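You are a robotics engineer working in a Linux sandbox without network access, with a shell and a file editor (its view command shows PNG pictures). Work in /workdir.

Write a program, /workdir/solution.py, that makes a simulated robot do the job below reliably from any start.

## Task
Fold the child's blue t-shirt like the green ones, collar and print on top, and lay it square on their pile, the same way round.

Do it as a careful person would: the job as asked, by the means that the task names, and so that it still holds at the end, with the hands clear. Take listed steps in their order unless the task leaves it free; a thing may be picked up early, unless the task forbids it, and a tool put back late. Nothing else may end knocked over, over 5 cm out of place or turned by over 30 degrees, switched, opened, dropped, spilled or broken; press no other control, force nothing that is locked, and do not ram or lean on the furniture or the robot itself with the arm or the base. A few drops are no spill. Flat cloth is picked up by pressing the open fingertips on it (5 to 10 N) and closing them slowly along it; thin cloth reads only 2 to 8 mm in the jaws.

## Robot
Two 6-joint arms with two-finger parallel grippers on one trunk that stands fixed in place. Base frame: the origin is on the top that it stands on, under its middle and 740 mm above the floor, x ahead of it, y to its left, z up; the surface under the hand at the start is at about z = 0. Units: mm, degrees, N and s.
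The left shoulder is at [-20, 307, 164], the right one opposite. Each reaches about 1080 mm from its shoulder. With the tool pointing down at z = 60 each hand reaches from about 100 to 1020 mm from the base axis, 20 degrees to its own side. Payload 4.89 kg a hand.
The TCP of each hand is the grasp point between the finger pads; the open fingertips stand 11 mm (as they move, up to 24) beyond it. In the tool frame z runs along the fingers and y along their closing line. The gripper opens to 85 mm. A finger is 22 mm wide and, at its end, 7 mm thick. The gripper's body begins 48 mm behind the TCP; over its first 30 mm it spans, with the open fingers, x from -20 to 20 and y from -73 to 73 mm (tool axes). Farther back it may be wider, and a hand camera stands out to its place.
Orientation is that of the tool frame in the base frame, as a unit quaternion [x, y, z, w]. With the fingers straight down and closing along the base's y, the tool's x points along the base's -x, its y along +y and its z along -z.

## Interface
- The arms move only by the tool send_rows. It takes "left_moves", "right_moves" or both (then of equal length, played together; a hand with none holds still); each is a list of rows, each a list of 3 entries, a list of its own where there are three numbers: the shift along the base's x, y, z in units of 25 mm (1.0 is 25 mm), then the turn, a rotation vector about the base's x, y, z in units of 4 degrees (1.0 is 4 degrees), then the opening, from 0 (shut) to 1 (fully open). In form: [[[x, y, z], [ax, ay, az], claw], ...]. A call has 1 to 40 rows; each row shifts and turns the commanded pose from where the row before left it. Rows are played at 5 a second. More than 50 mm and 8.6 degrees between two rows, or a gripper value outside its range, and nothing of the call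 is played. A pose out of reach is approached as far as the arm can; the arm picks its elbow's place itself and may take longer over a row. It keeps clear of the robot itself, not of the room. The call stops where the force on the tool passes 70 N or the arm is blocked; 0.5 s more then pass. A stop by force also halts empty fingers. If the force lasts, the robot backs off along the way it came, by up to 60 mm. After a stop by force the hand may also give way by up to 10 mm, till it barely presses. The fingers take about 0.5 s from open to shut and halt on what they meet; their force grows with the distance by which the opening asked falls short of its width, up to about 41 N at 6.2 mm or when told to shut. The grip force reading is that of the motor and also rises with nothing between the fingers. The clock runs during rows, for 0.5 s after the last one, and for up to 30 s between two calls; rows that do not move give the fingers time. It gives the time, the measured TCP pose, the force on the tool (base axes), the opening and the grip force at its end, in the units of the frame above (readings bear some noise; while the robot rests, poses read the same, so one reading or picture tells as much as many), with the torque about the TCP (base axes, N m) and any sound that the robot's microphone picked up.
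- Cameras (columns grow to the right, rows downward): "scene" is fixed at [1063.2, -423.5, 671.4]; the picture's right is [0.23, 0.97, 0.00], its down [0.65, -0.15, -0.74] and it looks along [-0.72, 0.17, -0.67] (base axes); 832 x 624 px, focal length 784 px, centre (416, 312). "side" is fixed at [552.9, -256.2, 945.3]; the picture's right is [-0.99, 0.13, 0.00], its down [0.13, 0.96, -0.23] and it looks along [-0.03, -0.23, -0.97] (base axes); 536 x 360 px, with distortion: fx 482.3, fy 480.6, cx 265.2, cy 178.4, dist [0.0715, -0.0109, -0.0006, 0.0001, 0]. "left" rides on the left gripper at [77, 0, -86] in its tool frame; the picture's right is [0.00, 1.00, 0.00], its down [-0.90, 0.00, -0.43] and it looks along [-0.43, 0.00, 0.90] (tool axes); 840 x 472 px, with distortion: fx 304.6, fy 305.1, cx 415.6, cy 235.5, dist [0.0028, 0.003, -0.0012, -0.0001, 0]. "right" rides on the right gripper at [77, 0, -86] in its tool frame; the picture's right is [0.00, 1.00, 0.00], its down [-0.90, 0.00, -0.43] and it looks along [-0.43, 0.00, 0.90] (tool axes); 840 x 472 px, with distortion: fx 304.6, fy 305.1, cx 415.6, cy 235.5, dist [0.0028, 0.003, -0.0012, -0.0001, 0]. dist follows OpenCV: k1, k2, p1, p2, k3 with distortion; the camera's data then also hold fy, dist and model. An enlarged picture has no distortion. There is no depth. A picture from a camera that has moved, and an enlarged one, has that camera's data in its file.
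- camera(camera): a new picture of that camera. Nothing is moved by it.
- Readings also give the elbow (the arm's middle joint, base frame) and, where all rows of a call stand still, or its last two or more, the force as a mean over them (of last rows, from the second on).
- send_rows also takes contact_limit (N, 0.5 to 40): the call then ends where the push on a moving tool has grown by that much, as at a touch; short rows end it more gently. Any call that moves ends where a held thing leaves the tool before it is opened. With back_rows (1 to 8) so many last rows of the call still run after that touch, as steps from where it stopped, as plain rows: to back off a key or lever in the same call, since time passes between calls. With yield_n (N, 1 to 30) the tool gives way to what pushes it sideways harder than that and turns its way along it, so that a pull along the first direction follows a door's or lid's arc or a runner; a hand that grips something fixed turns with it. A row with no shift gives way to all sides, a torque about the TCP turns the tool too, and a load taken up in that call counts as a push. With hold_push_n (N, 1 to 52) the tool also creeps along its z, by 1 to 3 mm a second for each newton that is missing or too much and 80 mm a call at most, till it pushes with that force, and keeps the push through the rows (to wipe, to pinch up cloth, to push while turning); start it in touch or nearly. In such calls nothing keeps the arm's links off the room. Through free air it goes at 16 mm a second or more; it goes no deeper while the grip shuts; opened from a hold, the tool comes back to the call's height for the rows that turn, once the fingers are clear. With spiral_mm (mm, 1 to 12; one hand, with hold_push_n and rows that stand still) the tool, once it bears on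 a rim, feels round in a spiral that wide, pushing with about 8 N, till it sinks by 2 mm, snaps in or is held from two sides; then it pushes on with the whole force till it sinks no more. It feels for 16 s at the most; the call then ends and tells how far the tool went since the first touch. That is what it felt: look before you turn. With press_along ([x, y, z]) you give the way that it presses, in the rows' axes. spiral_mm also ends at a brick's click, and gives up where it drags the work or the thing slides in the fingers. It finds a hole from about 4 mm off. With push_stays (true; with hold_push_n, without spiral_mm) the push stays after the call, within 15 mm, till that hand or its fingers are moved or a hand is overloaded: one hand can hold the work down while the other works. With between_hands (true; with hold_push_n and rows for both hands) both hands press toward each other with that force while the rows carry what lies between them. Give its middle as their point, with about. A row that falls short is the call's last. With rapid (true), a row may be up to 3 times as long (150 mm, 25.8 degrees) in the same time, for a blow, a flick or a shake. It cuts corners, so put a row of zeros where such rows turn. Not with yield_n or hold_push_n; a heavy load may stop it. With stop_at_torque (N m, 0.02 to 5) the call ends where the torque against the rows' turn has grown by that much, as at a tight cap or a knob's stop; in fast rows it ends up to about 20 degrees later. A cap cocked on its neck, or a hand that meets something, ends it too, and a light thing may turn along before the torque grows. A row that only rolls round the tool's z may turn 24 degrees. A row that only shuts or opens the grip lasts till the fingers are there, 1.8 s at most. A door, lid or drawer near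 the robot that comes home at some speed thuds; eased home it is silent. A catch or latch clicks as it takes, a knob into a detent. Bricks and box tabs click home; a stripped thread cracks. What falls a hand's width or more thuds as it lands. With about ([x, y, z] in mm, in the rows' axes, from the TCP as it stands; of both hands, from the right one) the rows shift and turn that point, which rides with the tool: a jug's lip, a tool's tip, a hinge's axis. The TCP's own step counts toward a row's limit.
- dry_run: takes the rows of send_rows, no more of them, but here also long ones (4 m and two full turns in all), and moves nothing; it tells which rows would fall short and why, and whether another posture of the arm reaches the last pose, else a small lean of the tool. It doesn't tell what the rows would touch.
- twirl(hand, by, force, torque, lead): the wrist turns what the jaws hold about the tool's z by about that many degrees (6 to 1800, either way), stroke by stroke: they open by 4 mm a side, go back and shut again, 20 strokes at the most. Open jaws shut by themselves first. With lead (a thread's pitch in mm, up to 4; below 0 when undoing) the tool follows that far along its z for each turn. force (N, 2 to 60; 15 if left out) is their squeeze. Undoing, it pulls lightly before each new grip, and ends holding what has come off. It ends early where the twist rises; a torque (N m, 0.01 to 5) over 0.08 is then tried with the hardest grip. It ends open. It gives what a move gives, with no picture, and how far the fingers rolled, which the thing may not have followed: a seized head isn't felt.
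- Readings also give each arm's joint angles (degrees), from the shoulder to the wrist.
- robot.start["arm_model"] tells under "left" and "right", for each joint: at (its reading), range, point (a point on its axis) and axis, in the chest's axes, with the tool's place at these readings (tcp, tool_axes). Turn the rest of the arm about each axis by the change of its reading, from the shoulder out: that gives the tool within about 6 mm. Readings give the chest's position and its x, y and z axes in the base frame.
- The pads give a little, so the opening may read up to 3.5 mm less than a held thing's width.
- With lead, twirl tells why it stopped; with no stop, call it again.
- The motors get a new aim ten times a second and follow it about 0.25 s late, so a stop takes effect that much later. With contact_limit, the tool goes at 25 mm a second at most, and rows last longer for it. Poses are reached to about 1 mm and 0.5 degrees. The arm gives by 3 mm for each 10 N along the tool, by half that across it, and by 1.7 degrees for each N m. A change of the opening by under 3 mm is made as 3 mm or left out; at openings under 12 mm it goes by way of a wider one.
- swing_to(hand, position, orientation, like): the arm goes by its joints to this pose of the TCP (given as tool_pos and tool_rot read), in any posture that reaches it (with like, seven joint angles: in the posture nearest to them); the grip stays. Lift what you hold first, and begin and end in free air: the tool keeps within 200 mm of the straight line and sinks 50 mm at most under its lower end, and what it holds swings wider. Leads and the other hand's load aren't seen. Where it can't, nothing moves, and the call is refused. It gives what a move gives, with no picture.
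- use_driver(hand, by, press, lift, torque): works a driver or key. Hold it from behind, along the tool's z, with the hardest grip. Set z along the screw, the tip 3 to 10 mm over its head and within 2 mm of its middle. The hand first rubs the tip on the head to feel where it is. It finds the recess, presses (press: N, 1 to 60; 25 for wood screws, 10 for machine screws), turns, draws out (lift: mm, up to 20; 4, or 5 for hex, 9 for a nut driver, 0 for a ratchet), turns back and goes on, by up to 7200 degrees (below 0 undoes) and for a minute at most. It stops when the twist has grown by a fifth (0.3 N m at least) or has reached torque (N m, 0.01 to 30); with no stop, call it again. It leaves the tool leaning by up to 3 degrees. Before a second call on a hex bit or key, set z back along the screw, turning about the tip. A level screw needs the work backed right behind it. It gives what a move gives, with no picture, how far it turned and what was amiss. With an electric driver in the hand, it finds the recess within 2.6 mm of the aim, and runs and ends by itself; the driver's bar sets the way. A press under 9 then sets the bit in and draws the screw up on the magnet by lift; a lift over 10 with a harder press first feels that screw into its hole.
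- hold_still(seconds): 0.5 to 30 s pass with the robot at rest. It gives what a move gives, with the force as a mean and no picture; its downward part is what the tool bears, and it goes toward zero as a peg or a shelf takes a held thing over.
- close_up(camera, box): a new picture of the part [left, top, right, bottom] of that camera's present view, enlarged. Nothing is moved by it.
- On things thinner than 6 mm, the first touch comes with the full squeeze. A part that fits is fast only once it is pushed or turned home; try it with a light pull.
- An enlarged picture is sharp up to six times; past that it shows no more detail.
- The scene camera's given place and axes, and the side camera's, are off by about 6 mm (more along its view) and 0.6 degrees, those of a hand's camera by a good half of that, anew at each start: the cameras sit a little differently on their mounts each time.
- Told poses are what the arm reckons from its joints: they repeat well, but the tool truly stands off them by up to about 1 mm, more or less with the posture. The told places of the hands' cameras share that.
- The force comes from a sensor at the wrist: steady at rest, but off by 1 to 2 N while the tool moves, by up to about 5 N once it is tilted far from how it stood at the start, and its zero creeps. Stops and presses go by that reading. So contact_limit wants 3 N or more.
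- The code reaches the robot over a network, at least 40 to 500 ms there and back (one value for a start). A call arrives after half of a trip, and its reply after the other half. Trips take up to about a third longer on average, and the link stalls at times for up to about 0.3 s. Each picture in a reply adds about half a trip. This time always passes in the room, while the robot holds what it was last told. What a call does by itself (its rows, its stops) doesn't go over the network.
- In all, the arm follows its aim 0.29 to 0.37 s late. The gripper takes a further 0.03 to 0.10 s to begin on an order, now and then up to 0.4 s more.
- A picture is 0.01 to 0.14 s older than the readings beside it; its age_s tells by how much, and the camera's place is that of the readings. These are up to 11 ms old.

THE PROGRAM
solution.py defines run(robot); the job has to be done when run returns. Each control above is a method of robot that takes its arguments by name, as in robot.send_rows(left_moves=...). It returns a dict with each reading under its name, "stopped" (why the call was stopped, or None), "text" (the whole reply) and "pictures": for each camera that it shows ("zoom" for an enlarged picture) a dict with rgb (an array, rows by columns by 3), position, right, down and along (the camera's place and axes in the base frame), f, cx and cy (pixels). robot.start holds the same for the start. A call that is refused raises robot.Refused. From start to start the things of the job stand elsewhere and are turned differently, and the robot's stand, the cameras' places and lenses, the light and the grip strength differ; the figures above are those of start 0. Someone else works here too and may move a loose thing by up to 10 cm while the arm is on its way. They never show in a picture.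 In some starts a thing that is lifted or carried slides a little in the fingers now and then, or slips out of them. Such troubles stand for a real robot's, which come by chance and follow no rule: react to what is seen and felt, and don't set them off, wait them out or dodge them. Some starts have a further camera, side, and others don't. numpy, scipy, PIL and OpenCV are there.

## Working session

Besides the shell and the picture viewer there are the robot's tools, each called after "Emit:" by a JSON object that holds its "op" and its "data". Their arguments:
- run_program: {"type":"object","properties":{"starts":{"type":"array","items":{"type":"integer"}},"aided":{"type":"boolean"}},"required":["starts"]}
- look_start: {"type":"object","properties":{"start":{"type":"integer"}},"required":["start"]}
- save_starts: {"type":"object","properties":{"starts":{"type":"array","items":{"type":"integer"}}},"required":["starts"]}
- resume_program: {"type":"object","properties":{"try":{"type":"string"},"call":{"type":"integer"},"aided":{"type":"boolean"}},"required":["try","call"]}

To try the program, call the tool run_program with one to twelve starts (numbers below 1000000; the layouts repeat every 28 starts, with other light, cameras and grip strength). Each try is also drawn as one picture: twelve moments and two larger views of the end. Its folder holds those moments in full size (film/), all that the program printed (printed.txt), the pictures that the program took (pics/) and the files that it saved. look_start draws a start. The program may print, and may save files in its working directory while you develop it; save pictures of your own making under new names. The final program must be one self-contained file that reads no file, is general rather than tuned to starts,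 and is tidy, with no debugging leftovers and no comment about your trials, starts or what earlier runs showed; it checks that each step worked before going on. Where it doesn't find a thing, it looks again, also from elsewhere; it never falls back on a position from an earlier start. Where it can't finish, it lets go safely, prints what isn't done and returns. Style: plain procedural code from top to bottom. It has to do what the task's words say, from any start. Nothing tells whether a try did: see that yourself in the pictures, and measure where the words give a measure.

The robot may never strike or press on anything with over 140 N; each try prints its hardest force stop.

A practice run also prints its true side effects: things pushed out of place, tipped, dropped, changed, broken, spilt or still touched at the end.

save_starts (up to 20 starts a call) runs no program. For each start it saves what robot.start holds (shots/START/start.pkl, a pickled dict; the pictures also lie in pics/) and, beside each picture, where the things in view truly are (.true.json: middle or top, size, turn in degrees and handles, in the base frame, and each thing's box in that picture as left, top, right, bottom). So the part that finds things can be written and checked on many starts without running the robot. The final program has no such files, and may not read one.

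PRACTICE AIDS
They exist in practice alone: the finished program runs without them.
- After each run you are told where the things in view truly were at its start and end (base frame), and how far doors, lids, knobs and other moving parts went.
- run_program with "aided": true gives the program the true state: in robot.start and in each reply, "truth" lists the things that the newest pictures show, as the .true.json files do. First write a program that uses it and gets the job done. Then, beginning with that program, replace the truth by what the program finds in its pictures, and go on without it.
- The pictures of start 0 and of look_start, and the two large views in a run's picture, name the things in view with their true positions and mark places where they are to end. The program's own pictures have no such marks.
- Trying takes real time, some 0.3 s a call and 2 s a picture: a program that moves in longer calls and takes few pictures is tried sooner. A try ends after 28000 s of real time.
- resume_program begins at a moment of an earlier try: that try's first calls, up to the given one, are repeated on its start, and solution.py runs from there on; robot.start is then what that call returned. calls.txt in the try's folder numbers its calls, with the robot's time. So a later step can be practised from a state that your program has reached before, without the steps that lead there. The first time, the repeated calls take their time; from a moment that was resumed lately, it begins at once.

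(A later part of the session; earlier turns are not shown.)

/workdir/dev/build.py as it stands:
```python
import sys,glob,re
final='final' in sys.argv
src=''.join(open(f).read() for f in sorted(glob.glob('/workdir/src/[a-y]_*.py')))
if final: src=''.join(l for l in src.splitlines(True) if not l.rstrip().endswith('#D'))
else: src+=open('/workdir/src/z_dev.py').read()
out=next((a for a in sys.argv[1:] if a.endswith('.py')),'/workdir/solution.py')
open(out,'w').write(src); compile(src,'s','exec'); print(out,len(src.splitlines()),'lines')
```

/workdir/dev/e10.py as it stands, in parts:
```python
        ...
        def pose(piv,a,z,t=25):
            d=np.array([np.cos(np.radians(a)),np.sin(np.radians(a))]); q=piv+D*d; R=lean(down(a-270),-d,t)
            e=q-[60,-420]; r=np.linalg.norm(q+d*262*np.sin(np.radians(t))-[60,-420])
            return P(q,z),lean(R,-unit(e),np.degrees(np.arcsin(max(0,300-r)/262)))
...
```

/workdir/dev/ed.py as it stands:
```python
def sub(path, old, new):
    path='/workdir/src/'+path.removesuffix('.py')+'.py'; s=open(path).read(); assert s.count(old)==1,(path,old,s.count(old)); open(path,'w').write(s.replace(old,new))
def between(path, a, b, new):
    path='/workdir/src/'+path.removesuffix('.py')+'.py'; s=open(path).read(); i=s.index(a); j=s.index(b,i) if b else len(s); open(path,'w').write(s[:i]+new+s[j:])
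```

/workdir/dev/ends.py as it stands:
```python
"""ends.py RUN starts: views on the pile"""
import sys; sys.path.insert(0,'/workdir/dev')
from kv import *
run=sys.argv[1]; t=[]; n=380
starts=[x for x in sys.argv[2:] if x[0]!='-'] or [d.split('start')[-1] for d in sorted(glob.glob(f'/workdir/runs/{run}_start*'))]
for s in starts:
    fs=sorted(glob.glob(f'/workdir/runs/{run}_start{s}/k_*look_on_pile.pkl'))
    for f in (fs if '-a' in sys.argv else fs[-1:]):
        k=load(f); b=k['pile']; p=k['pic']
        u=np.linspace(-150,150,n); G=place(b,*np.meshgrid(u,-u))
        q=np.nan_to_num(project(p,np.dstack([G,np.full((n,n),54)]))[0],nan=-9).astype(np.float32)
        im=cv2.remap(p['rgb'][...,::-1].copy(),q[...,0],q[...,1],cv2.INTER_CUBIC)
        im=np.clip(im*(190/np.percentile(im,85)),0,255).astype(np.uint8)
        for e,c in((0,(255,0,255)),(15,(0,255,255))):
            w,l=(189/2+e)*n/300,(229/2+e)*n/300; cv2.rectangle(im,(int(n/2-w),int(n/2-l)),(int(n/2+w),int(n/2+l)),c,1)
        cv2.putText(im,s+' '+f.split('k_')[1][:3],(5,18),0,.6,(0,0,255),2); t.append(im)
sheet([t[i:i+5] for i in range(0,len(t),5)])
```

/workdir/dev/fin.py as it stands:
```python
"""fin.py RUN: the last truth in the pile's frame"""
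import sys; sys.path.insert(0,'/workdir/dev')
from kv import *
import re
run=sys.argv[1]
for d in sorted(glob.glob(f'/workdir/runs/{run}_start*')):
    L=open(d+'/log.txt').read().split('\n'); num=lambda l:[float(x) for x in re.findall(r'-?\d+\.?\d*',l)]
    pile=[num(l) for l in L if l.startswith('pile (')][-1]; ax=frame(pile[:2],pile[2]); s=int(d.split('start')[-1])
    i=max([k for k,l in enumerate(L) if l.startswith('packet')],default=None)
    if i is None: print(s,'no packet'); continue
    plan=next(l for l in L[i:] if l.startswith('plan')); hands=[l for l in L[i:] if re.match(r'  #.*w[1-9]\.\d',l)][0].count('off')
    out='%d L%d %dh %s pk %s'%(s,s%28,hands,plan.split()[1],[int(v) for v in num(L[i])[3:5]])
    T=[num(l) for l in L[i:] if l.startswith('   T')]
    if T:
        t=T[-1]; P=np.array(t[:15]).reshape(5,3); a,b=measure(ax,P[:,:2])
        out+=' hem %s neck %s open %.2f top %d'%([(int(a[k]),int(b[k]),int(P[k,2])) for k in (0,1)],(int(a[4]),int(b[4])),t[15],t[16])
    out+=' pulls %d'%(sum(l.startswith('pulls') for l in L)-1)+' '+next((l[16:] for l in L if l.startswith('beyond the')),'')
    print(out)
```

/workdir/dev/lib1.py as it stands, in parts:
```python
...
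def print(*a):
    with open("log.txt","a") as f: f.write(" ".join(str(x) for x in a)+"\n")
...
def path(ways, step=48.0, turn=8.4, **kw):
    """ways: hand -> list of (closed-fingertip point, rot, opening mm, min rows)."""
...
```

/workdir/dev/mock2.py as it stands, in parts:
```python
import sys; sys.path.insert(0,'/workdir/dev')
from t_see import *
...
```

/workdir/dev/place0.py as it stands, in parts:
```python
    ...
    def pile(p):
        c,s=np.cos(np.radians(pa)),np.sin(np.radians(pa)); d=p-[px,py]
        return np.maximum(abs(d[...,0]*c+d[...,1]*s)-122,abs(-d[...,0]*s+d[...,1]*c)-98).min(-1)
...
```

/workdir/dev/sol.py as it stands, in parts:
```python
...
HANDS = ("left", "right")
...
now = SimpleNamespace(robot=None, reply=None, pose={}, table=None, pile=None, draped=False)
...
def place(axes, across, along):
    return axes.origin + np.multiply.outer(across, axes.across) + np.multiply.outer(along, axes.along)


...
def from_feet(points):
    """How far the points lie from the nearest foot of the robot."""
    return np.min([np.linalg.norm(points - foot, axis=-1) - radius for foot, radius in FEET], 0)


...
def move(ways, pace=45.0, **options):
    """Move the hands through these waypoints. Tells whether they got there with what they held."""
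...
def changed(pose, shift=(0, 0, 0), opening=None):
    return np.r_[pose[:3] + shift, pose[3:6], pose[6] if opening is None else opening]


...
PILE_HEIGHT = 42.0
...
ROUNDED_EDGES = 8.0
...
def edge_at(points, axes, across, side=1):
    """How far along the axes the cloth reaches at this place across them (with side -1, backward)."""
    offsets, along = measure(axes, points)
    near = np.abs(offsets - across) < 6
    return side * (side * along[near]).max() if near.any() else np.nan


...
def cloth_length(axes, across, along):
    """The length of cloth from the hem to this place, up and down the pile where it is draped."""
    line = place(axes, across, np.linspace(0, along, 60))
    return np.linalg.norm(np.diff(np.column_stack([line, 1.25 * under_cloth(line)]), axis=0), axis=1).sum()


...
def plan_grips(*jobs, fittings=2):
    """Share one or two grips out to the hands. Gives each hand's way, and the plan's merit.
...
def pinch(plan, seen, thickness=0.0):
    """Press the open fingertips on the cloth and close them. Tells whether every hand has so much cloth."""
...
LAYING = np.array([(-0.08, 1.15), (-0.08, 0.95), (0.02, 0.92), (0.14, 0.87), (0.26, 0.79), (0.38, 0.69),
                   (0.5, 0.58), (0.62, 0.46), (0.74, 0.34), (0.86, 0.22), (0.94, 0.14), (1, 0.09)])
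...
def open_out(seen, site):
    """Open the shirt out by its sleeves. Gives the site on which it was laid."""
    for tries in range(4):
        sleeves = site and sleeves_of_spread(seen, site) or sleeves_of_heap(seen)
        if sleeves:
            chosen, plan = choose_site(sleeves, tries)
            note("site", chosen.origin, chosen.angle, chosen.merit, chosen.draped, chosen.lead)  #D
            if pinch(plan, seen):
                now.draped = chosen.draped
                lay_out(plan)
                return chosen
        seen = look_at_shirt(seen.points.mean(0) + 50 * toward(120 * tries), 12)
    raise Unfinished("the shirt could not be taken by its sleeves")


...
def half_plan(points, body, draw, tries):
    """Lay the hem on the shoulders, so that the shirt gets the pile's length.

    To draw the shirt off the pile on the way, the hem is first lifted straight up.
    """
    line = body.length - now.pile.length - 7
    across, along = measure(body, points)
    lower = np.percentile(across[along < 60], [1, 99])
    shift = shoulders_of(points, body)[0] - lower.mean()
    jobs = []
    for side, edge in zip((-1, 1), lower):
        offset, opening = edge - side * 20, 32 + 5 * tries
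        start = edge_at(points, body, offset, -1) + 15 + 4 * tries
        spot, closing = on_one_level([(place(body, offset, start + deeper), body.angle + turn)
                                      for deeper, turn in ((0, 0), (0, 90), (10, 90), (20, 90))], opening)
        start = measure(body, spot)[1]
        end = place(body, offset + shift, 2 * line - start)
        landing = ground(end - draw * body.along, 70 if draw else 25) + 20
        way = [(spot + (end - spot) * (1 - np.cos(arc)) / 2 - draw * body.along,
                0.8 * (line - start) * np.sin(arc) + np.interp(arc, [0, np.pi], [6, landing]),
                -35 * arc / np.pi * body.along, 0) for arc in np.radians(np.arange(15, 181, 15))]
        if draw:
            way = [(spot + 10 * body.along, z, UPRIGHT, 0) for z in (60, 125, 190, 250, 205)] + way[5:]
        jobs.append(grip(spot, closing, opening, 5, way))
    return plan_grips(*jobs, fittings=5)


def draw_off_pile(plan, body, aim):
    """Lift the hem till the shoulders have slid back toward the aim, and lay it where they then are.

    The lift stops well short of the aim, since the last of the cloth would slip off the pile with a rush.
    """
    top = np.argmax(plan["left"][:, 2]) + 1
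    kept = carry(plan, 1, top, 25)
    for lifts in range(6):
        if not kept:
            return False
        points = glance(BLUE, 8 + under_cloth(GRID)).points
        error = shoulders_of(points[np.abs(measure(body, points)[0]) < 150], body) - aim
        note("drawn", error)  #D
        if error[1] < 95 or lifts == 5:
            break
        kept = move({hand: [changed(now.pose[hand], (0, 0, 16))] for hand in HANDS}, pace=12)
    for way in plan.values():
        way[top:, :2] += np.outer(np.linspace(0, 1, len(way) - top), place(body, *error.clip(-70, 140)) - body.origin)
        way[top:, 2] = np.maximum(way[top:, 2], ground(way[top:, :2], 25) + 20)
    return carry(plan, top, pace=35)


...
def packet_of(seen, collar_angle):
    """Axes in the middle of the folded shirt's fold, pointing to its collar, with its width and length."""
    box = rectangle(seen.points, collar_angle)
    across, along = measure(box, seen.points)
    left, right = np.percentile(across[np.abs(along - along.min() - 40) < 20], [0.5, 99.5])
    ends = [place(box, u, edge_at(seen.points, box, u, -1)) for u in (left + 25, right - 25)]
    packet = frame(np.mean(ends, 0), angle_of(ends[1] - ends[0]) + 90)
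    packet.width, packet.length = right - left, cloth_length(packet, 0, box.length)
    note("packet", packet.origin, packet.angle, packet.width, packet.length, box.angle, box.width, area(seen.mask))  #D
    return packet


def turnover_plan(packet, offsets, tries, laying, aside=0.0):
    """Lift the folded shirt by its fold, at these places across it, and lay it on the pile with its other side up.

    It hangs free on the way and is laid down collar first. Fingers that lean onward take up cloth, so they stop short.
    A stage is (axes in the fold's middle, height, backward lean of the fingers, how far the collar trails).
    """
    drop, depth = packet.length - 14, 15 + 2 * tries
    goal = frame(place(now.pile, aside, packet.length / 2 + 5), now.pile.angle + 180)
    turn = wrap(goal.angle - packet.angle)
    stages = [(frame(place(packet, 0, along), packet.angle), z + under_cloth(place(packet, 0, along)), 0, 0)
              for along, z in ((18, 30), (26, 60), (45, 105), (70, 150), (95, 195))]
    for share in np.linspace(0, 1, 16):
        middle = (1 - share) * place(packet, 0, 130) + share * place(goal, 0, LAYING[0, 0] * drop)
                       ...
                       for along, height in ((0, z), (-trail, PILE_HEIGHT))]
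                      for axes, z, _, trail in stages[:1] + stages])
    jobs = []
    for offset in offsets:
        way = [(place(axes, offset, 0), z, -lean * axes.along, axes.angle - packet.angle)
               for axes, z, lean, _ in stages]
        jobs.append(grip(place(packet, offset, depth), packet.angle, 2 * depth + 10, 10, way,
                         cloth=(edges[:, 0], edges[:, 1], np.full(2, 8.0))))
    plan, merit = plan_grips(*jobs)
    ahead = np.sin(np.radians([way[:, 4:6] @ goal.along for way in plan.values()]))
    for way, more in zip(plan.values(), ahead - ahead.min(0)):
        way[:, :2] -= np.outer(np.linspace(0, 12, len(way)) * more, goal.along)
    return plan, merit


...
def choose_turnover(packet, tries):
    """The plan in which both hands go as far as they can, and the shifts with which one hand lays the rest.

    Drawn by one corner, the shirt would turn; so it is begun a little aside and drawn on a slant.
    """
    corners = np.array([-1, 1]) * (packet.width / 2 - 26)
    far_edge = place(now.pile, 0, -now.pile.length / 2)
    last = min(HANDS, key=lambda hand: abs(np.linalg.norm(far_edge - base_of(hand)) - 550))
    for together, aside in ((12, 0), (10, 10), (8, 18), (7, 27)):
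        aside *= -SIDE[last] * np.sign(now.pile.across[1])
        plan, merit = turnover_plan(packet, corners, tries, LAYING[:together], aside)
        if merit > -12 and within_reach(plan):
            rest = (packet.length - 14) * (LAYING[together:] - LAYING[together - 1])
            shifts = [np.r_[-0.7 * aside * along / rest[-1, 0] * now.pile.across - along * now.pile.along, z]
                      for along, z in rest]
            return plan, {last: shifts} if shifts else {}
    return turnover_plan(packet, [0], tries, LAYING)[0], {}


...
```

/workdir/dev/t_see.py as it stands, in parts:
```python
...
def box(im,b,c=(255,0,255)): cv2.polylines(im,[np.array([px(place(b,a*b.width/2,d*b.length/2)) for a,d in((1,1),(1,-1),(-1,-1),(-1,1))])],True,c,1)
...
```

View /workdir/tmp/m.jpg

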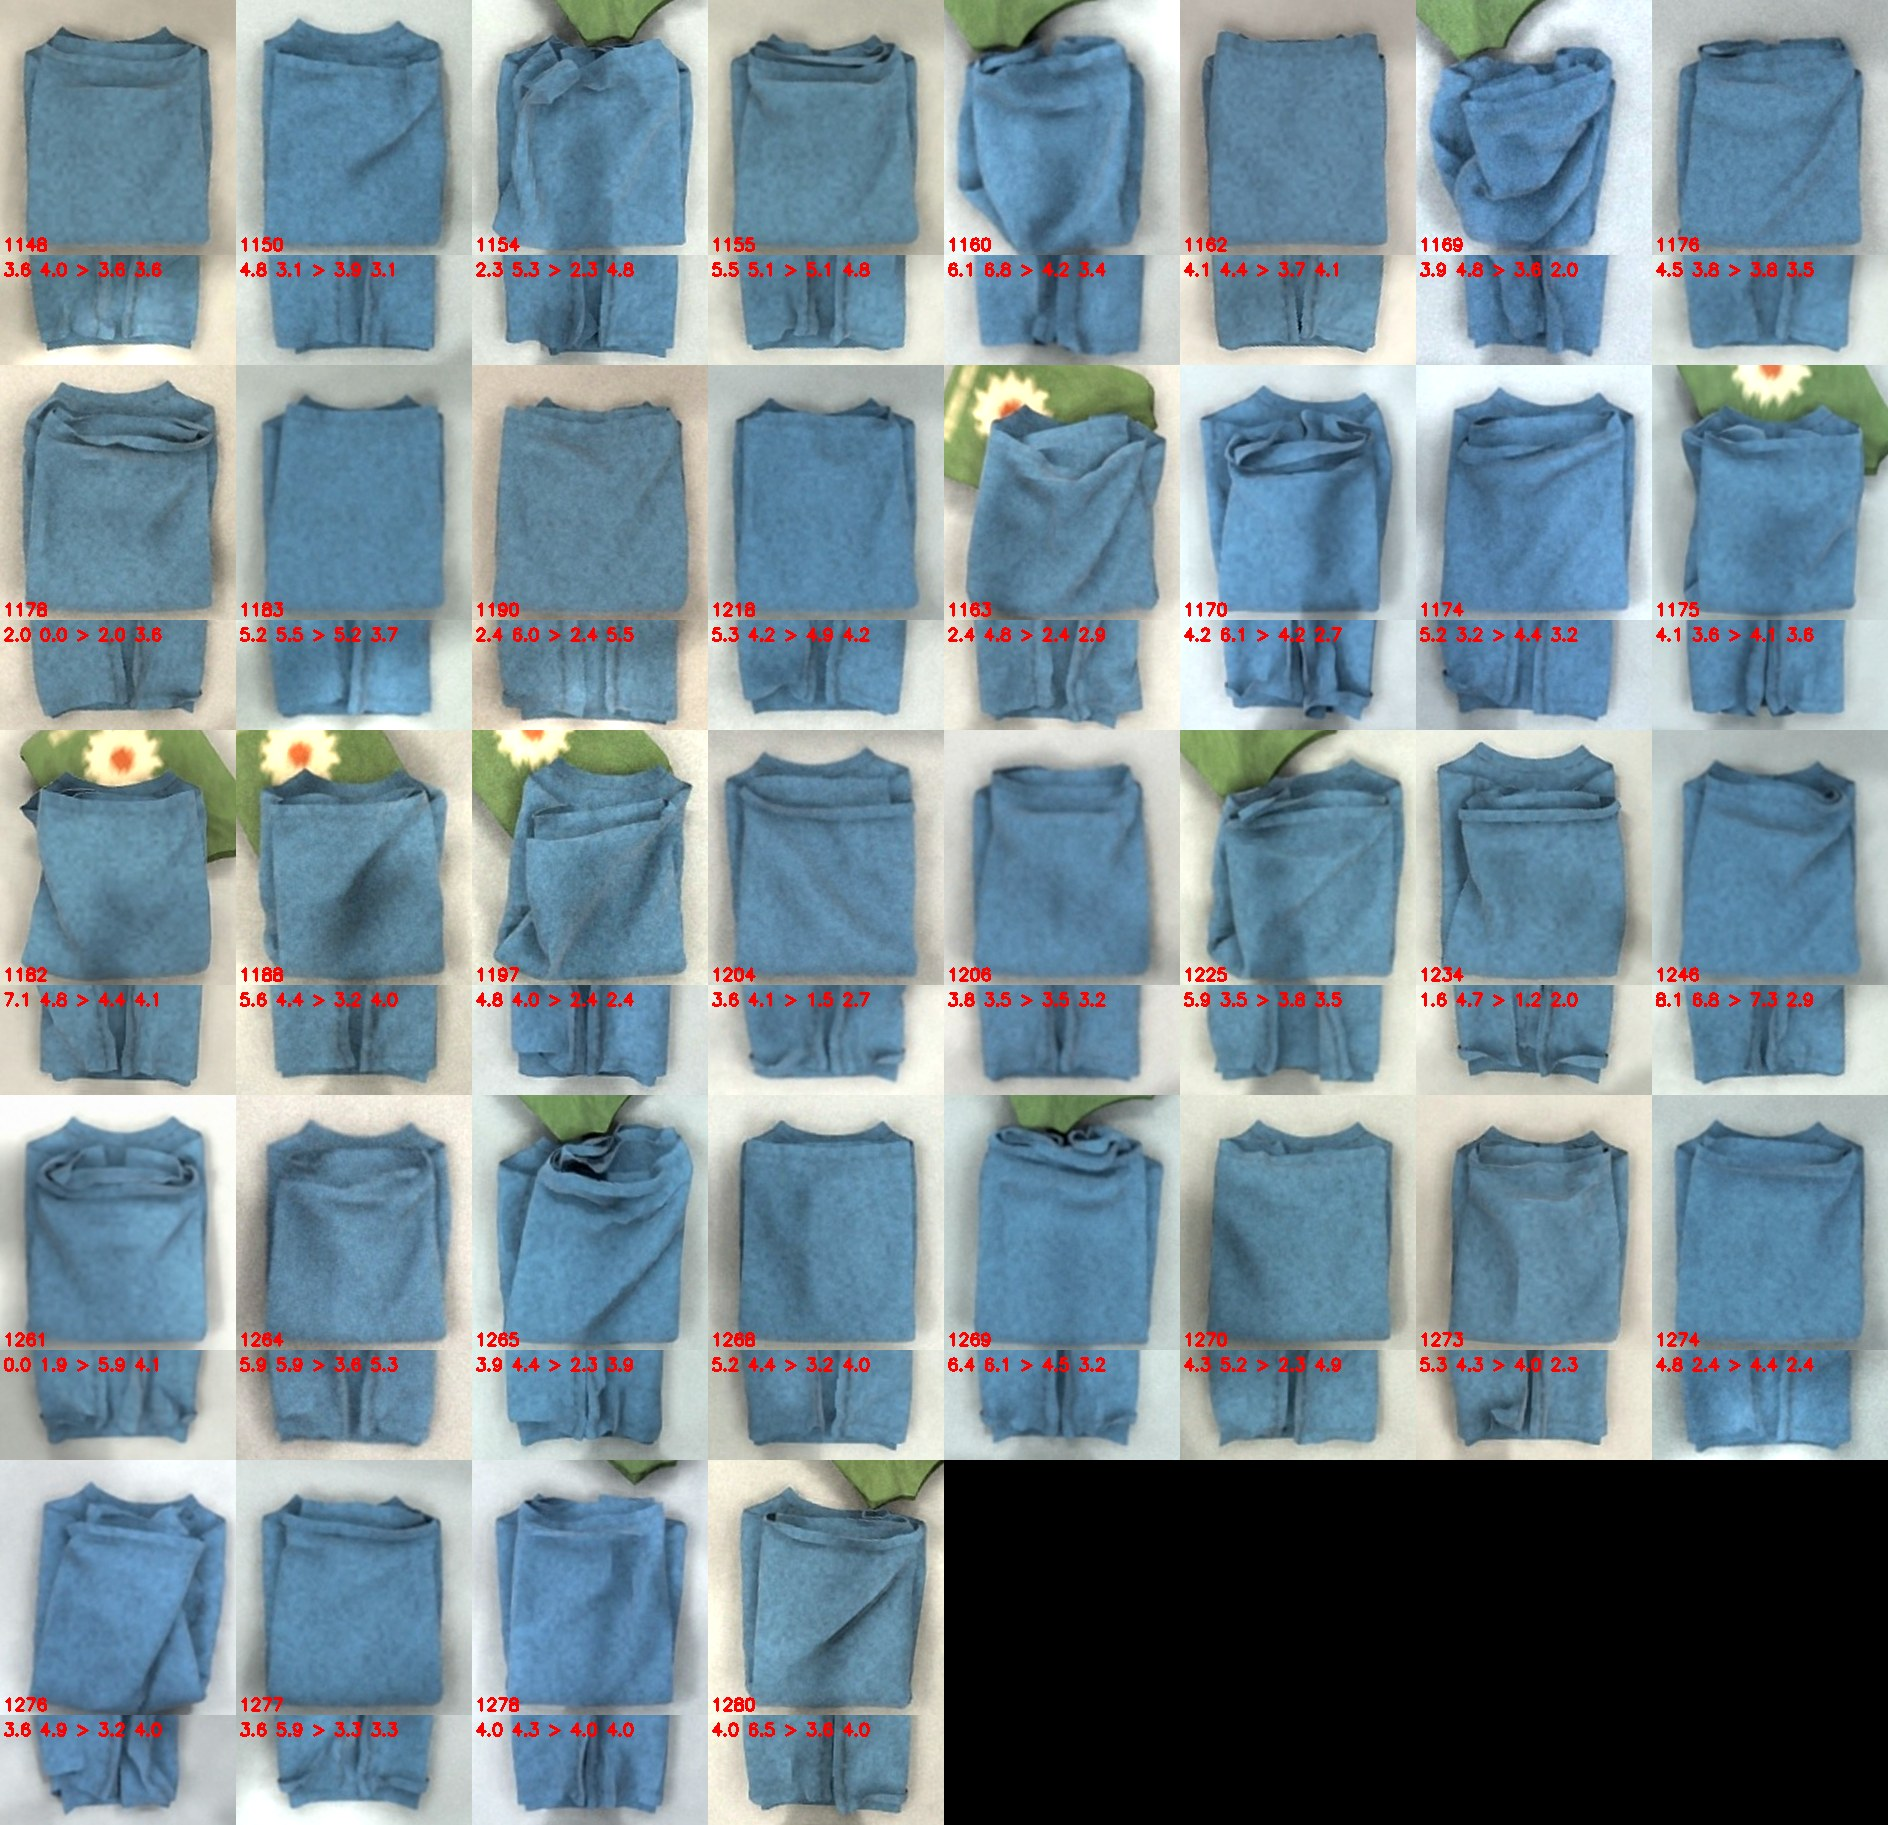

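```bash
cd /workdir; export OMP_NUM_THREADS=1 OPENBLAS_NUM_THREADS=1; python dev/sk.py 033 034 035 > tmp/sk.txt; python - <<'E'
import re,glob
for l in open('/workdir/tmp/sk.txt'):
    w=l.split(); run,s=w[:2]; L=open(f'/workdir/runs/{run}_start{s}/log.txt').read().split('\n')
    num=lambda l:[float(x) for x in re.findall(r'-?\d+\.?\d*',l)]
    pk=[num(x) for x in L if x.startswith('packet')][-1]; dr=[num(x) for x in L if x.startswith('drawn')]; st=[num(x) for x in L if x.startswith('strip')][0]
    fold=float(w[w.index('fold')+1]); top=float(w[w.index('top')+1])
    print(run,s,w[2],'strip',st[3],'packet',pk[4],'laid',228+top-fold,'fold',fold,'top',top,'drawn',dr[-1] if dr else '')
E
```

```text
033 1148 L0 strip 435.0 packet 215.0 laid 221.0 fold 15.0 top 8.0 drawn 
033 1150 L2 strip 421.0 packet 225.0 laid 228.0 fold 30.0 top 30.0 drawn 
033 1154 L6 strip 443.0 packet 212.0 laid 224.0 fold 13.0 top 9.0 drawn [-9.4, -67.0]
033 1155 L7 strip 431.0 packet 211.0 laid 212.0 fold 5.0 top -11.0 drawn 
033 1160 L12 strip 423.0 packet 214.0 laid 217.0 fold 22.0 top 11.0 drawn [8.1, -60.0]
033 1162 L14 strip 436.0 packet 215.0 laid 221.0 fold 23.0 top 16.0 drawn 
033 1169 L21 strip 415.0 packet 198.0 laid 204.0 fold 27.0 top 3.0 drawn [26.0, -58.0]
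033 1176 L0 strip 433.0 packet 208.0 laid 219.0 fold 13.0 top 4.0 drawn 
033 1178 L2 strip 444.0 packet 230.0 laid 227.0 fold 16.0 top 15.0 drawn 
033 1183 L7 strip 427.0 packet 214.0 laid 221.0 fold 6.0 top -1.0 drawn 
033 1190 L14 strip 418.0 packet 213.0 laid 222.0 fold 8.0 top 2.0 drawn 
033 1218 L14 strip 432.0 packet 214.0 laid 222.0 fold 13.0 top 7.0 drawn 
034 1163 L15 strip 422.0 packet 207.0 laid 220.0 fold 16.0 top 8.0 drawn [1.0, 71.0]
034 1170 L22 strip 420.0 packet 224.0 laid 227.0 fold 11.0 top 10.0 drawn [-4.1, 17.0]
034 1174 L26 strip 426.0 packet 222.0 laid 231.0 fold -5.0 top -2.0 drawn 
034 1175 L27 strip 429.0 packet 206.0 laid 227.0 fold 8.0 top 7.0 drawn [1.3, 80.0]
034 1182 L6 strip 433.0 packet 206.0 laid 221.0 fold 13.0 top 6.0 drawn [-0.4, 83.0]
034 1188 L12 strip 435.0 packet 208.0 laid 229.0 fold 7.0 top 8.0 drawn [10.0, 82.0]
034 1197 L21 strip 420.0 packet 219.0 laid 232.0 fold 6.0 top 10.0 drawn [16.0, 66.0]
034 1204 L0 strip 431.0 packet 228.0 laid 232.0 fold -5.0 top -1.0 drawn 
034 1206 L2 strip 435.0 packet 212.0 laid 222.0 fold -5.0 top -11.0 drawn 
034 1225 L21 strip 414.0 packet 225.0 laid 256.0 fold -14.0 top 14.0 drawn [30.0, 8.3]
034 1234 L2 strip 437.0 packet 237.0 laid 232.0 fold 3.0 top 7.0 drawn 
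034 1246 L14 strip 426.0 packet 215.0 laid 227.0 fold 11.0 top 10.0 drawn 
035 1261 L1 strip 437.0 packet 223.0 laid 219.0 fold 14.0 top 5.0 drawn 
035 1264 L4 strip 425.0 packet 219.0 laid 224.0 fold 10.0 top 6.0 drawn 
035 1265 L5 strip 435.0 packet 235.0 laid 211.0 fold -11.0 top -28.0 drawn [30.0, -8.1]
035 1268 L8 strip 431.0 packet 218.0 laid 223.0 fold 9.0 top 4.0 drawn 
035 1269 L9 strip 442.0 packet 224.0 laid 220.0 fold -2.0 top -10.0 drawn [-10.0, -11.0]
035 1270 L10 strip 423.0 packet 219.0 laid 219.0 fold 12.0 top 3.0 drawn 
035 1273 L13 strip 430.0 packet 215.0 laid 220.0 fold 8.0 top -0.0 drawn 
035 1274 L14 strip 427.0 packet 222.0 laid 223.0 fold 5.0 top 0.0 drawn 
035 1276 L16 strip 429.0 packet 226.0 laid 225.0 fold 5.0 top 2.0 drawn 
035 1277 L17 strip 431.0 packet 211.0 laid 219.0 fold 10.0 top 1.0 drawn 
035 1278 L18 strip 434.0 packet 216.0 laid 219.0 fold 9.0 top -0.0 drawn [-12.0, 22.0]
035 1280 L20 strip 427.0 packet 225.0 laid 232.0 fold 0.0 top 4.0 drawn [0.3, 6.1]
```

```bash
cd /workdir/dev; cat > /tmp/e.py <<'E'
import sys; sys.path.insert(0,'/workdir/dev')
from ed import *
sub('e_steps','''        offset, opening = edge - side * 20, 32 + 5 * tries
        start = edge_at(points, body, offset, -1) + 15 + 4 * tries''','''        offset, opening = edge - side * 20, 36 + 5 * tries
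        start = edge_at(points, body, offset, -1) + 17 + 3 * tries''')
sub('e_steps','''        if pinch(plan, seen):
            aim = shoulders_of''','''        if pinch(plan, seen, 2.1 * (tries < 2)):
            aim = shoulders_of''')
sub('e_steps','''        kept = move({hand: [changed(now.pose[hand], (0, 0, 16))] for hand in HANDS}, pace=12)''',
'''        rise = min((error[1] - 78) / 3, 16)
        kept = move({hand: [changed(now.pose[hand], (0, 0, rise))] for hand in HANDS}, pace=12)''')
sub('e_steps','''    """Axes in the middle of the folded shirt's fold, pointing to its collar, with its width and length."""''',
'''    """Axes in the middle of the folded shirt's fold, pointing to its collar, with its width and length.

    Slack and slope blur the length that is seen, so it is averaged with the one that was aimed at.
    """''')
sub('e_steps','''    packet.width, packet.length = right - left, cloth_length(packet, 0, box.length)
''','''    packet.width = right - left
    packet.length = (cloth_length(packet, 0, box.length) + now.pile.length - ROUNDED_EDGES) / 2
''')
sub('e_steps','''    It hangs free on the way and is laid down collar first. Fingers that lean onward take up cloth, so they stop short.
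''','''    It hangs free on the way and is laid down collar first.
''')
sub('e_steps','''    plan, merit = plan_grips(*jobs)
    ahead = np.sin(np.radians([way[:, 4:6] @ goal.along for way in plan.values()]))
    for way, more in zip(plan.values(), ahead - ahead.min(0)):
        way[:, :2] -= np.outer(np.linspace(0, 12, len(way)) * more, goal.along)
    return plan, merit
''','''    plan, merit = plan_grips(*jobs)
    allow_for_leans(plan, packet, goal)
    return plan, merit
''')
sub('e_steps','''def turnover_plan(''','''def allow_for_leans(plan, packet, goal):
    """Shift the ways against the fingers' leans: leaning onward takes up cloth, leaning sideways swings it aside."""
    ways = np.array(list(plan.values()))
    onward = np.sin(np.radians(ways[..., 4:6] @ goal.along))
    sideways = (ways[..., 4:6] @ goal.across - ways[:, :1, 4:6] @ packet.across).mean(0)
    hanging = np.clip((ways[0, :, 2] - PILE_HEIGHT) / packet.length, 0.2, 1)
    progress = np.linspace(0, 1, ways.shape[1])
    for way, more in zip(plan.values(), onward - onward.min(0)):
        way[:, :2] -= place(goal, progress * hanging * sideways, progress * 8 * more) - goal.origin


def turnover_plan(''')
sub('e_steps','''    Drawn by one corner, the shirt would turn; so it is begun a little aside and drawn on a slant.
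    """
''','''    Drawn by one corner, the shirt would turn; so it is begun a little aside and drawn on a slant.
    Where a foot of the robot stands close by the pile, the shirt is kept a little to the other side.
    """
    edges = place(now.pile, *np.meshgrid([-now.pile.width / 2, now.pile.width / 2], np.linspace(-110, 110, 9)))
    off_feet = 0.4 * np.diff(from_feet(edges).min(0).clip(25, 48))[0]
''')
sub('e_steps','''((12, 0), (10, 10), (8, 18), (7, 27))''','''((12, 0), (10, 10), (8, 15), (7, 17))''')
sub('e_steps','''LAYING[:together], aside)''','''LAYING[:together], aside + off_feet)''')
sub('e_steps','''            shifts = [np.r_[-0.7 * aside * along / rest[-1, 0] * now.pile.across - along * now.pile.along, z]
                      for along, z in rest]''','''            shifts = [np.r_[-along * (aside / rest[-1, 0] * now.pile.across + now.pile.along), z] for along, z in rest]''')
sub('e_steps','''    return turnover_plan(packet, [0], tries, LAYING)[0], {}''','''    return turnover_plan(packet, [0], tries, LAYING, off_feet)[0], {}''')
sub('e_steps','''laying, aside=0.0):''','''laying, aside):''')
E
python /tmp/e.py; cd ..; python dev/build.py; python dev/build.py /workdir/dev/sol.py; awk 'length>120' src/[a-e]_*.py; cd dev; export OMP_NUM_THREADS=1 OPENBLAS_NUM_THREADS=1; (python mock2.py 0 1 2 5 > /tmp/a.txt &  python mock2.py 14 13 21 > /tmp/b.txt; wait); cat /tmp/a.txt /tmp/b.txt
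```

```text
/workdir/solution.py 1365 lines
/workdir/dev/sol.py 1365 lines
0 st 7 site ((284 212) -75 0 175) T155 cpu65 pics26 op [0, 16, 13, 18, 17, 17, 48, 99] tr [-6, 13, 46, 33, 17, 17, 99, 48] plans [11, 12, 14, 14, 14, 8, -33, 2] hands [2, 2, 2, 2] op1 [('r', 0, 10), ('l', 8, 10)]
1 st 6 site ((140 -15) 0.0 0 175) T156 cpu49 pics26 op [4, 20, 7, 24, 14, 16, 99, 99] tr [-9, 44, 38, 13, 14, 14, 34, 99] plans [0, 2, 0, 15, 15, 15, 14, -3] hands [2, 2, 2, 2] op1 [('l', 11, 10), ('r', 35, 10)]
2 st 6 site ((207 264) -60 0 175) T217 cpu23 pics26 op [25, 19, 14, 14, 15, 15, 99, 99] tr [25, 48, 64, 35, 31, 15, 15, 99] plans [15, 14, 13, 9, -5, 8] hands [2, 2, 2, 2] op1 [('l', 0, 10), ('r', 0, 10)]
5 st 6 site ((100 35) 0.0 1 175) T142 cpu9 pics28 op [44, 14, 13, 12, 11, 5, 99, 99] tr [45, 77, 52, 17, 22, 14, 5, 99] plans [17, 14, 13, 12, 12, 14] hands [2, 2, 2, 2] op1 [('l', 0, 10), ('r', 0, 10)]
14 st 7 site ((274 212) -75 0 175) T156 cpu91 pics26 op [5, 14, 20, 16, 15, 17, 43, 99] tr [-1, 12, 41, 32, 17, 17, 99, 46] plans [14, 14, 14, 8, -290, -186, -29, 2] hands [2, 2, 2, 2] op1 [('l', 21, 10), ('r', 2, 10)]
13 st 6 site ((140 -15) 0.0 0 175) T153 cpu45 pics26 op [12, 20, 6, 24, 14, 16, 99, 99] tr [9, 44, 38, 13, 14, 14, 37, 99] plans [0, 12, -11, 15, 15, 15, 14, -3] hands [2, 2, 2, 2] op1 [('l', 44, 10), ('r', 0, 10)]
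21 st 6 site ((100 -25) 0.0 1 160) T143 cpu9 pics28 op [19, 11, 13, 13, 13, 15, 99, 99] tr [67, 73, 37, 37, 14, 14, 19, 99] plans [0, 0, 14, 14, 13, 14, 14] hands [2, 2, 2, 2] op1 [('l', 4, 10), ('r', 0, 10)]
```

Emit:
{"op": "run_program", "data": {"starts": [1289,1317,1290,1302,1288,1291,1299,1307,1312,1311,1313,1293]}}

```text
start 1289: the program ran to its end; ended at 259 s after 99 calls; force stops 0; side effects: none; picture: runs/037_start1289/film.png
truly, at the start (base frame, mm): blue t-shirt middle [541.0, -264.0, 21.0], its own corners (two of the hem, then the upper outer ends) [[501.0, -276.0, 3.0], [501.0, -301.0, 2.0], [597.0, -342.0, 1.0], [406.0, -237.0, 2.0]], the middle of its top edge [517.0, -220.0, 1.0], 29% lying open; folded green t-shirt middle [302.0, -490.0, 31.0], turned 20.0 degrees; folded green t-shirt middle [293.0, -487.0, 10.0], turned 17.0 degrees
truly, at the end (base frame, mm): blue t-shirt middle [312.0, -500.0, 54.0], its own corners (two of the hem, then the upper outer ends) [[196.0, -462.0, 50.0], [329.0, -415.0, 46.0], [267.0, -457.0, 54.0], [315.0, -439.0, 46.0]], the middle of its top edge [282.0, -378.0, 43.0], 31% lying open; folded green t-shirt middle [302.0, -490.0, 31.0], turned 20.0 degrees; folded green t-shirt middle [293.0, -487.0, 10.0], turned 17.0 degrees

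start 1317: the program ran to its end; ended at 244 s after 99 calls; force stops 0; side effects: none; picture: runs/037_start1317/film.png
truly, at the start (base frame, mm): blue t-shirt middle [541.0, -264.0, 21.0], its own corners (two of the hem, then the upper outer ends) [[501.0, -276.0, 3.0], [501.0, -301.0, 2.0], [597.0, -342.0, 1.0], [406.0, -237.0, 2.0]], the middle of its top edge [517.0, -220.0, 1.0], 29% lying open; folded green t-shirt middle [302.0, -490.0, 31.0], turned 20.0 degrees; folded green t-shirt middle [293.0, -487.0, 10.0], turned 17.0 degrees
truly, at the end (base frame, mm): blue t-shirt middle [306.0, -508.0, 55.0], its own corners (two of the hem, then the upper outer ends) [[190.0, -442.0, 49.0], [331.0, -408.0, 51.0], [259.0, -488.0, 57.0], [316.0, -470.0, 50.0]], the middle of its top edge [268.0, -405.0, 43.0], 28% lying open; folded green t-shirt middle [302.0, -490.0, 31.0], turned 20.0 degrees; folded green t-shirt middle [293.0, -487.0, 10.0], turned 17.0 degrees

start 1290: the program ran to its end; ended at 354 s after 115 calls; force stops 0; side effects: none; picture: runs/037_start1290/film.png
truly, at the start (base frame, mm): blue t-shirt middle [356.0, 7.0, 21.0], its own corners (two of the hem, then the upper outer ends) [[320.0, -14.0, 3.0], [325.0, -37.0, 2.0], [428.0, -57.0, 1.0], [219.0, 4.0, 2.0]], the middle of its top edge [324.0, 44.0, 1.0], 28% lying open
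truly, at the end (base frame, mm): blue t-shirt middle [134.0, -212.0, 55.0], its own corners (two of the hem, then the upper outer ends) [[73.0, -258.0, 43.0], [140.0, -184.0, 51.0], [47.0, -174.0, 50.0], [108.0, -165.0, 46.0]], the middle of its top edge [10.0, -153.0, 28.0], 34% lying open

start 1302: the program ran to its end; ended at 287 s after 97 calls; force stops 0; side effects: none; picture: runs/037_start1302/film.png
truly, at the start (base frame, mm): blue t-shirt middle [698.0, -389.0, 21.0], its own corners (two of the hem, then the upper outer ends) [[671.0, -421.0, 3.0], [684.0, -442.0, 2.0], [788.0, -425.0, 1.0], [570.0, -439.0, 2.0]], the middle of its top edge [655.0, -365.0, 1.0], 28% lying open; folded green t-shirt middle [415.0, -653.0, 31.0], turned 48.0 degrees; folded green t-shirt middle [403.0, -649.0, 10.0], turned 46.0 degrees
truly, at the end (base frame, mm): blue t-shirt middle [428.0, -658.0, 58.0], its own corners (two of the hem, then the upper outer ends) [[328.0, -640.0, 46.0], [417.0, -579.0, 51.0], [371.0, -649.0, 60.0], [421.0, -603.0, 54.0]], the middle of its top edge [332.0, -574.0, 43.0], 28% lying open; folded green t-shirt middle [415.0, -653.0, 31.0], turned 48.0 degrees; folded green t-shirt middle [403.0, -649.0, 10.0], turned 46.0 degrees

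start 1288: the program ran to its end; ended at 301 s after 100 calls; force stops 0; side effects: none; picture: runs/037_start1288/film.png
truly, at the start (base frame, mm): blue t-shirt middle [636.0, -438.0, 21.0], its own corners (two of the hem, then the upper outer ends) [[596.0, -450.0, 3.0], [595.0, -474.0, 2.0], [690.0, -519.0, 1.0], [502.0, -408.0, 2.0]], the middle of its top edge [614.0, -395.0, 1.0], 28% lying open; folded green t-shirt middle [406.0, -599.0, 31.0], turned 66.0 degrees; folded green t-shirt middle [394.0, -600.0, 10.0], turned 64.0 degrees
truly, at the end (base frame, mm): blue t-shirt middle [414.0, -595.0, 57.0], its own corners (two of the hem, then the upper outer ends) [[320.0, -594.0, 47.0], [344.0, -531.0, 48.0], [368.0, -611.0, 64.0], [401.0, -538.0, 61.0]], the middle of its top edge [311.0, -544.0, 43.0], 27% lying open; folded green t-shirt middle [406.0, -599.0, 31.0], turned 66.0 degrees; folded green t-shirt middle [394.0, -600.0, 10.0], turned 64.0 degrees

start 1291: the program ran to its end; ended at 276 s after 99 calls; force stops 0; side effects: none; picture: runs/037_start1291/film.png
truly, at the start (base frame, mm): blue t-shirt middle [595.0, -360.0, 21.0], its own corners (two of the hem, then the upper outer ends) [[565.0, -389.0, 3.0], [575.0, -411.0, 2.0], [680.0, -408.0, 1.0], [462.0, -394.0, 2.0]], the middle of its top edge [555.0, -332.0, 1.0], 28% lying open; folded green t-shirt middle [364.0, -450.0, 31.0], turned 55.0 degrees; folded green t-shirt middle [348.0, -450.0, 10.0], turned 53.0 degrees
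truly, at the end (base frame, mm): blue t-shirt middle [378.0, -459.0, 56.0], its own corners (two of the hem, then the upper outer ends) [[280.0, -429.0, 50.0], [322.0, -379.0, 47.0], [321.0, -468.0, 67.0], [371.0, -417.0, 52.0]], the middle of its top edge [289.0, -390.0, 44.0], 27% lying open; folded green t-shirt middle [364.0, -450.0, 31.0], turned 55.0 degrees; folded green t-shirt middle [348.0, -450.0, 10.0], turned 53.0 degrees

start 1299: the program ran to its end; ended at 235 s after 102 calls; force stops 0; side effects: none; picture: runs/037_start1299/film.png
truly, at the start (base frame, mm): blue t-shirt middle [550.0, -327.0, 21.0], its own corners (two of the hem, then the upper outer ends) [[514.0, -346.0, 3.0], [518.0, -370.0, 2.0], [620.0, -393.0, 1.0], [413.0, -326.0, 2.0]], the middle of its top edge [519.0, -289.0, 1.0], 28% lying open; folded green t-shirt middle [316.0, -507.0, 31.0], turned 64.0 degrees; folded green t-shirt middle [303.0, -508.0, 10.0], turned 62.0 degrees
truly, at the end (base frame, mm): blue t-shirt middle [337.0, -518.0, 56.0], its own corners (two of the hem, then the upper outer ends) [[232.0, -506.0, 47.0], [272.0, -436.0, 47.0], [301.0, -549.0, 60.0], [324.0, -477.0, 59.0]], the middle of its top edge [236.0, -470.0, 43.0], 26% lying open; folded green t-shirt middle [316.0, -507.0, 31.0], turned 64.0 degrees; folded green t-shirt middle [303.0, -508.0, 10.0], turned 62.0 degrees

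start 1307: the program ran to its end; ended at 228 s after 106 calls; force stops 0; side effects: none; picture: runs/037_start1307/film.png
truly, at the start (base frame, mm): blue t-shirt middle [523.0, -207.0, 21.0], its own corners (two of the hem, then the upper outer ends) [[494.0, -237.0, 3.0], [505.0, -258.0, 2.0], [610.0, -250.0, 1.0], [391.0, -246.0, 2.0]], the middle of its top edge [482.0, -180.0, 1.0], 28% lying open; folded green t-shirt middle [300.0, -518.0, 31.0], turned 47.0 degrees; folded green t-shirt middle [290.0, -514.0, 10.0], turned 44.0 degrees
truly, at the end (base frame, mm): blue t-shirt middle [310.0, -529.0, 55.0], its own corners (two of the hem, then the upper outer ends) [[188.0, -526.0, 47.0], [283.0, -449.0, 49.0], [250.0, -532.0, 67.0], [293.0, -478.0, 56.0]], the middle of its top edge [232.0, -445.0, 43.0], 29% lying open; folded green t-shirt middle [300.0, -518.0, 31.0], turned 47.0 degrees; folded green t-shirt middle [290.0, -514.0, 10.0], turned 44.0 degrees

start 1312: the program ran to its end; ended at 257 s after 103 calls; force stops 0; side effects: none; picture: runs/037_start1312/film.png
truly, at the start (base frame, mm): blue t-shirt middle [632.0, -283.0, 21.0], its own corners (two of the hem, then the upper outer ends) [[598.0, -307.0, 3.0], [604.0, -331.0, 2.0], [709.0, -342.0, 1.0], [495.0, -298.0, 2.0]], the middle of its top edge [596.0, -249.0, 1.0], 28% lying open; folded green t-shirt middle [326.0, -479.0, 31.0], turned 70.0 degrees; folded green t-shirt middle [317.0, -478.0, 10.0], turned 68.0 degrees
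truly, at the end (base frame, mm): blue t-shirt middle [340.0, -488.0, 57.0], its own corners (two of the hem, then the upper outer ends) [[234.0, -504.0, 47.0], [271.0, -431.0, 49.0], [294.0, -517.0, 67.0], [325.0, -444.0, 54.0]], the middle of its top edge [231.0, -445.0, 43.0], 27% lying open; folded green t-shirt middle [326.0, -479.0, 31.0], turned 70.0 degrees; folded green t-shirt middle [317.0, -478.0, 10.0], turned 68.0 degrees

start 1311: the program ran to its end; ended at 212 s after 103 calls; force stops 0; side effects: none; picture: runs/037_start1311/film.png
truly, at the start (base frame, mm): blue t-shirt middle [203.0, 181.0, 21.0], its own corners (two of the hem, then the upper outer ends) [[226.0, 146.0, 3.0], [250.0, 153.0, 2.0], [262.0, 257.0, 1.0], [216.0, 44.0, 2.0]], the middle of its top edge [169.0, 145.0, 1.0], 28% lying open; folded green t-shirt middle [451.0, -49.0, 31.0], turned 143.0 degrees; folded green t-shirt middle [450.0, -64.0, 10.0], turned 140.0 degrees
truly, at the end (base frame, mm): blue t-shirt middle [465.0, -42.0, 56.0], its own corners (two of the hem, then the upper outer ends) [[430.0, -147.0, 46.0], [366.0, -100.0, 50.0], [479.0, -99.0, 64.0], [388.0, -35.0, 59.0]], the middle of its top edge [412.0, -130.0, 55.0], 25% lying open

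start 1313: the program ran to its end; ended at 210 s after 98 calls; force stops 0; side effects: none; picture: runs/037_start1313/film.png
truly, at the start (base frame, mm): blue t-shirt middle [172.0, 190.0, 21.0], its own corners (two of the hem, then the upper outer ends) [[180.0, 149.0, 3.0], [205.0, 146.0, 2.0], [256.0, 238.0, 1.0], [132.0, 58.0, 2.0]], the middle of its top edge [127.0, 170.0, 1.0], 29% lying open; folded green t-shirt middle [453.0, -33.0, 31.0], turned 134.0 degrees; folded green t-shirt middle [448.0, -42.0, 10.0], turned 131.0 degrees
truly, at the end (base frame, mm): blue t-shirt middle [473.0, -25.0, 54.0], its own corners (two of the hem, then the upper outer ends) [[435.0, -150.0, 48.0], [363.0, -70.0, 48.0], [479.0, -80.0, 62.0], [420.0, -14.0, 50.0]], the middle of its top edge [407.0, -104.0, 46.0], 27% lying open

start 1293: the program ran to its end; ended at 208 s after 101 calls; force stops 0; side effects: none; picture: runs/037_start1293/film.png
truly, at the start (base frame, mm): blue t-shirt middle [307.0, 239.0, 21.0], its own corners (two of the hem, then the upper outer ends) [[319.0, 199.0, 3.0], [344.0, 199.0, 2.0], [386.0, 295.0, 1.0], [279.0, 104.0, 2.0]], the middle of its top edge [264.0, 215.0, 1.0], 28% lying open; folded green t-shirt middle [454.0, 57.0, 31.0], turned 138.0 degrees; folded green t-shirt middle [450.0, 46.0, 10.0], turned 135.0 degrees
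truly, at the end (base frame, mm): blue t-shirt middle [469.0, 67.0, 58.0], its own corners (two of the hem, then the upper outer ends) [[420.0, -38.0, 47.0], [388.0, 30.0, 59.0], [487.0, 20.0, 63.0], [405.0, 70.0, 59.0]], the middle of its top edge [395.0, -6.0, 43.0], 25% lying open
```

```bash
cd /workdir; cp -r src src_037; export OMP_NUM_THREADS=1 OPENBLAS_NUM_THREADS=1; cat runs/037_*/printed.txt; python dev/fin.py 037; python dev/sk.py 037; python dev/st.py 037; cp tmp/m.jpg tmp/m1.jpg; python dev/ends.py 037
```

```text
1288 L0 2h -20 pk [177, 215] pulls 0 (6.8 -8.2 2.5 -9.1) 37804 980
1289 L1 2h -1.8 pk [186, 228] pulls 0 (19 6.3 6.1 4.7) 45348 903
1290 L2 2h 8.8 pk [185, 240] pulls 0 (13 10 16 4.3) 46380 928
1291 L3 2h 7.4 pk [177, 216] pulls 0 (5.9 -2.5 -7.7 4.2) 37848 962
1293 L5 2h 14 pk [168, 221] pulls 0 (-6.7 -2.3 -10 3.5) 34464 1006
1299 L11 2h 7.1 pk [174, 214] pulls 0 (-0.4 -1.3 -12 8.5) 36932 926
1302 L14 2h -314 pk [170, 215] pulls 0 (12 -8.0 11 4.7) 39544 924
1307 L19 2h -1.1 pk [179, 220] pulls 0 (7.8 10 -2.6 2.2) 42160 534
1311 L23 2h 14 pk [165, 219] pulls 0 (-7.8 2.8 -10 2.7) 35504 986
1312 L24 2h 8.3 pk [176, 218] pulls 0 (-0.6 2.5 -3.1 2.2) 38160 974
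1313 L25 2h 15 pk [176, 224] pulls 0 (-4.7 15 -13 7.7) 39124 1006
1317 L1 2h -1.4 pk [184, 216] pulls 0 (4.4 13 -12 2.5) 39720 932
037 1288 L0  turn   52 pk mid [ 1 -1 -3] w [180 183 180] | end mid [7 7 8] w [174 179 185] fold 13 rot  0.9 top 2 pileerr    1   -4  0.2 ((right 2))
037 1289 L1  turn  -71 pk mid [0 1 1] w [190 187 187] | end mid [1 4 7] w [184 202 214] fold -3 rot  0.1 top 8 pileerr    2   -5  0.6 ()
037 1290 L2  turn   21 pk mid [-1 -4 -5] w [187 189 185] | end mid [6 1 1] w [189 201 205] fold -6 rot -1.5 top 19  ()
037 1291 L3  turn  -39 pk mid [1 5 5] w [179 185 183] | end mid [ 3 -1  4] w [177 178 192] fold -0 rot -1.8 top -8 pileerr    4  -11 -0.4 ()
037 1293 L5  turn   51 pk mid [-1  1 -2] w [170 176 173] | end mid [ 1 -2 -2] w [170 170 176] fold 3 rot -0.5 top -12 pileerr    1   -8 -0.3 ()
037 1299 L11 turn  -27 pk mid [0 4 3] w [174 178 172] | end mid [ 1  0 -3] w [176 180 177] fold -5 rot -0.0 top -13 pileerr    4  -11 -0.6 ()
037 1302 L14 turn   34 pk mid [-1 -1 -3] w [173 178 180] | end mid [ 1  8 11] w [159 180 190] fold 1 rot -3.9 top 10 pileerr    3  -16  0.8 ((right 5))
037 1307 L19 turn  -45 pk mid [-1 -1 -5] w [182 182 184] | end mid [ 2 -2 -1] w [185 195 207] fold -0 rot -0.9 top -3 pileerr   -1   -7 -1.2 ()
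037 1311 L23 turn   46 pk mid [0 4 3] w [167 174 165] | end mid [-3 -5 -5] w [163 175 183] fold 1 rot  1.5 top -11 pileerr    5  -10 -0.6 ()
037 1312 L24 turn  -23 pk mid [0 2 3] w [176 183 183] | end mid [ 4 -4 -3] w [176 179 188] fold 1 rot  1.0 top -4 pileerr   -1   -6  0.0 ()
037 1313 L25 turn   39 pk mid [1 7 5] w [180 184 187] | end mid [ -6 -10 -10] w [177 191 198] fold -6 rot  1.5 top -13 pileerr   -2   -8  0.2 ()
037 1317 L1  turn  -74 pk mid [1 0 1] w [187 187 180] | end mid [ 5 -5 -4] w [182 197 207] fold 1 rot -1.0 top -12 pileerr    4   -4 -1.2 ()
```

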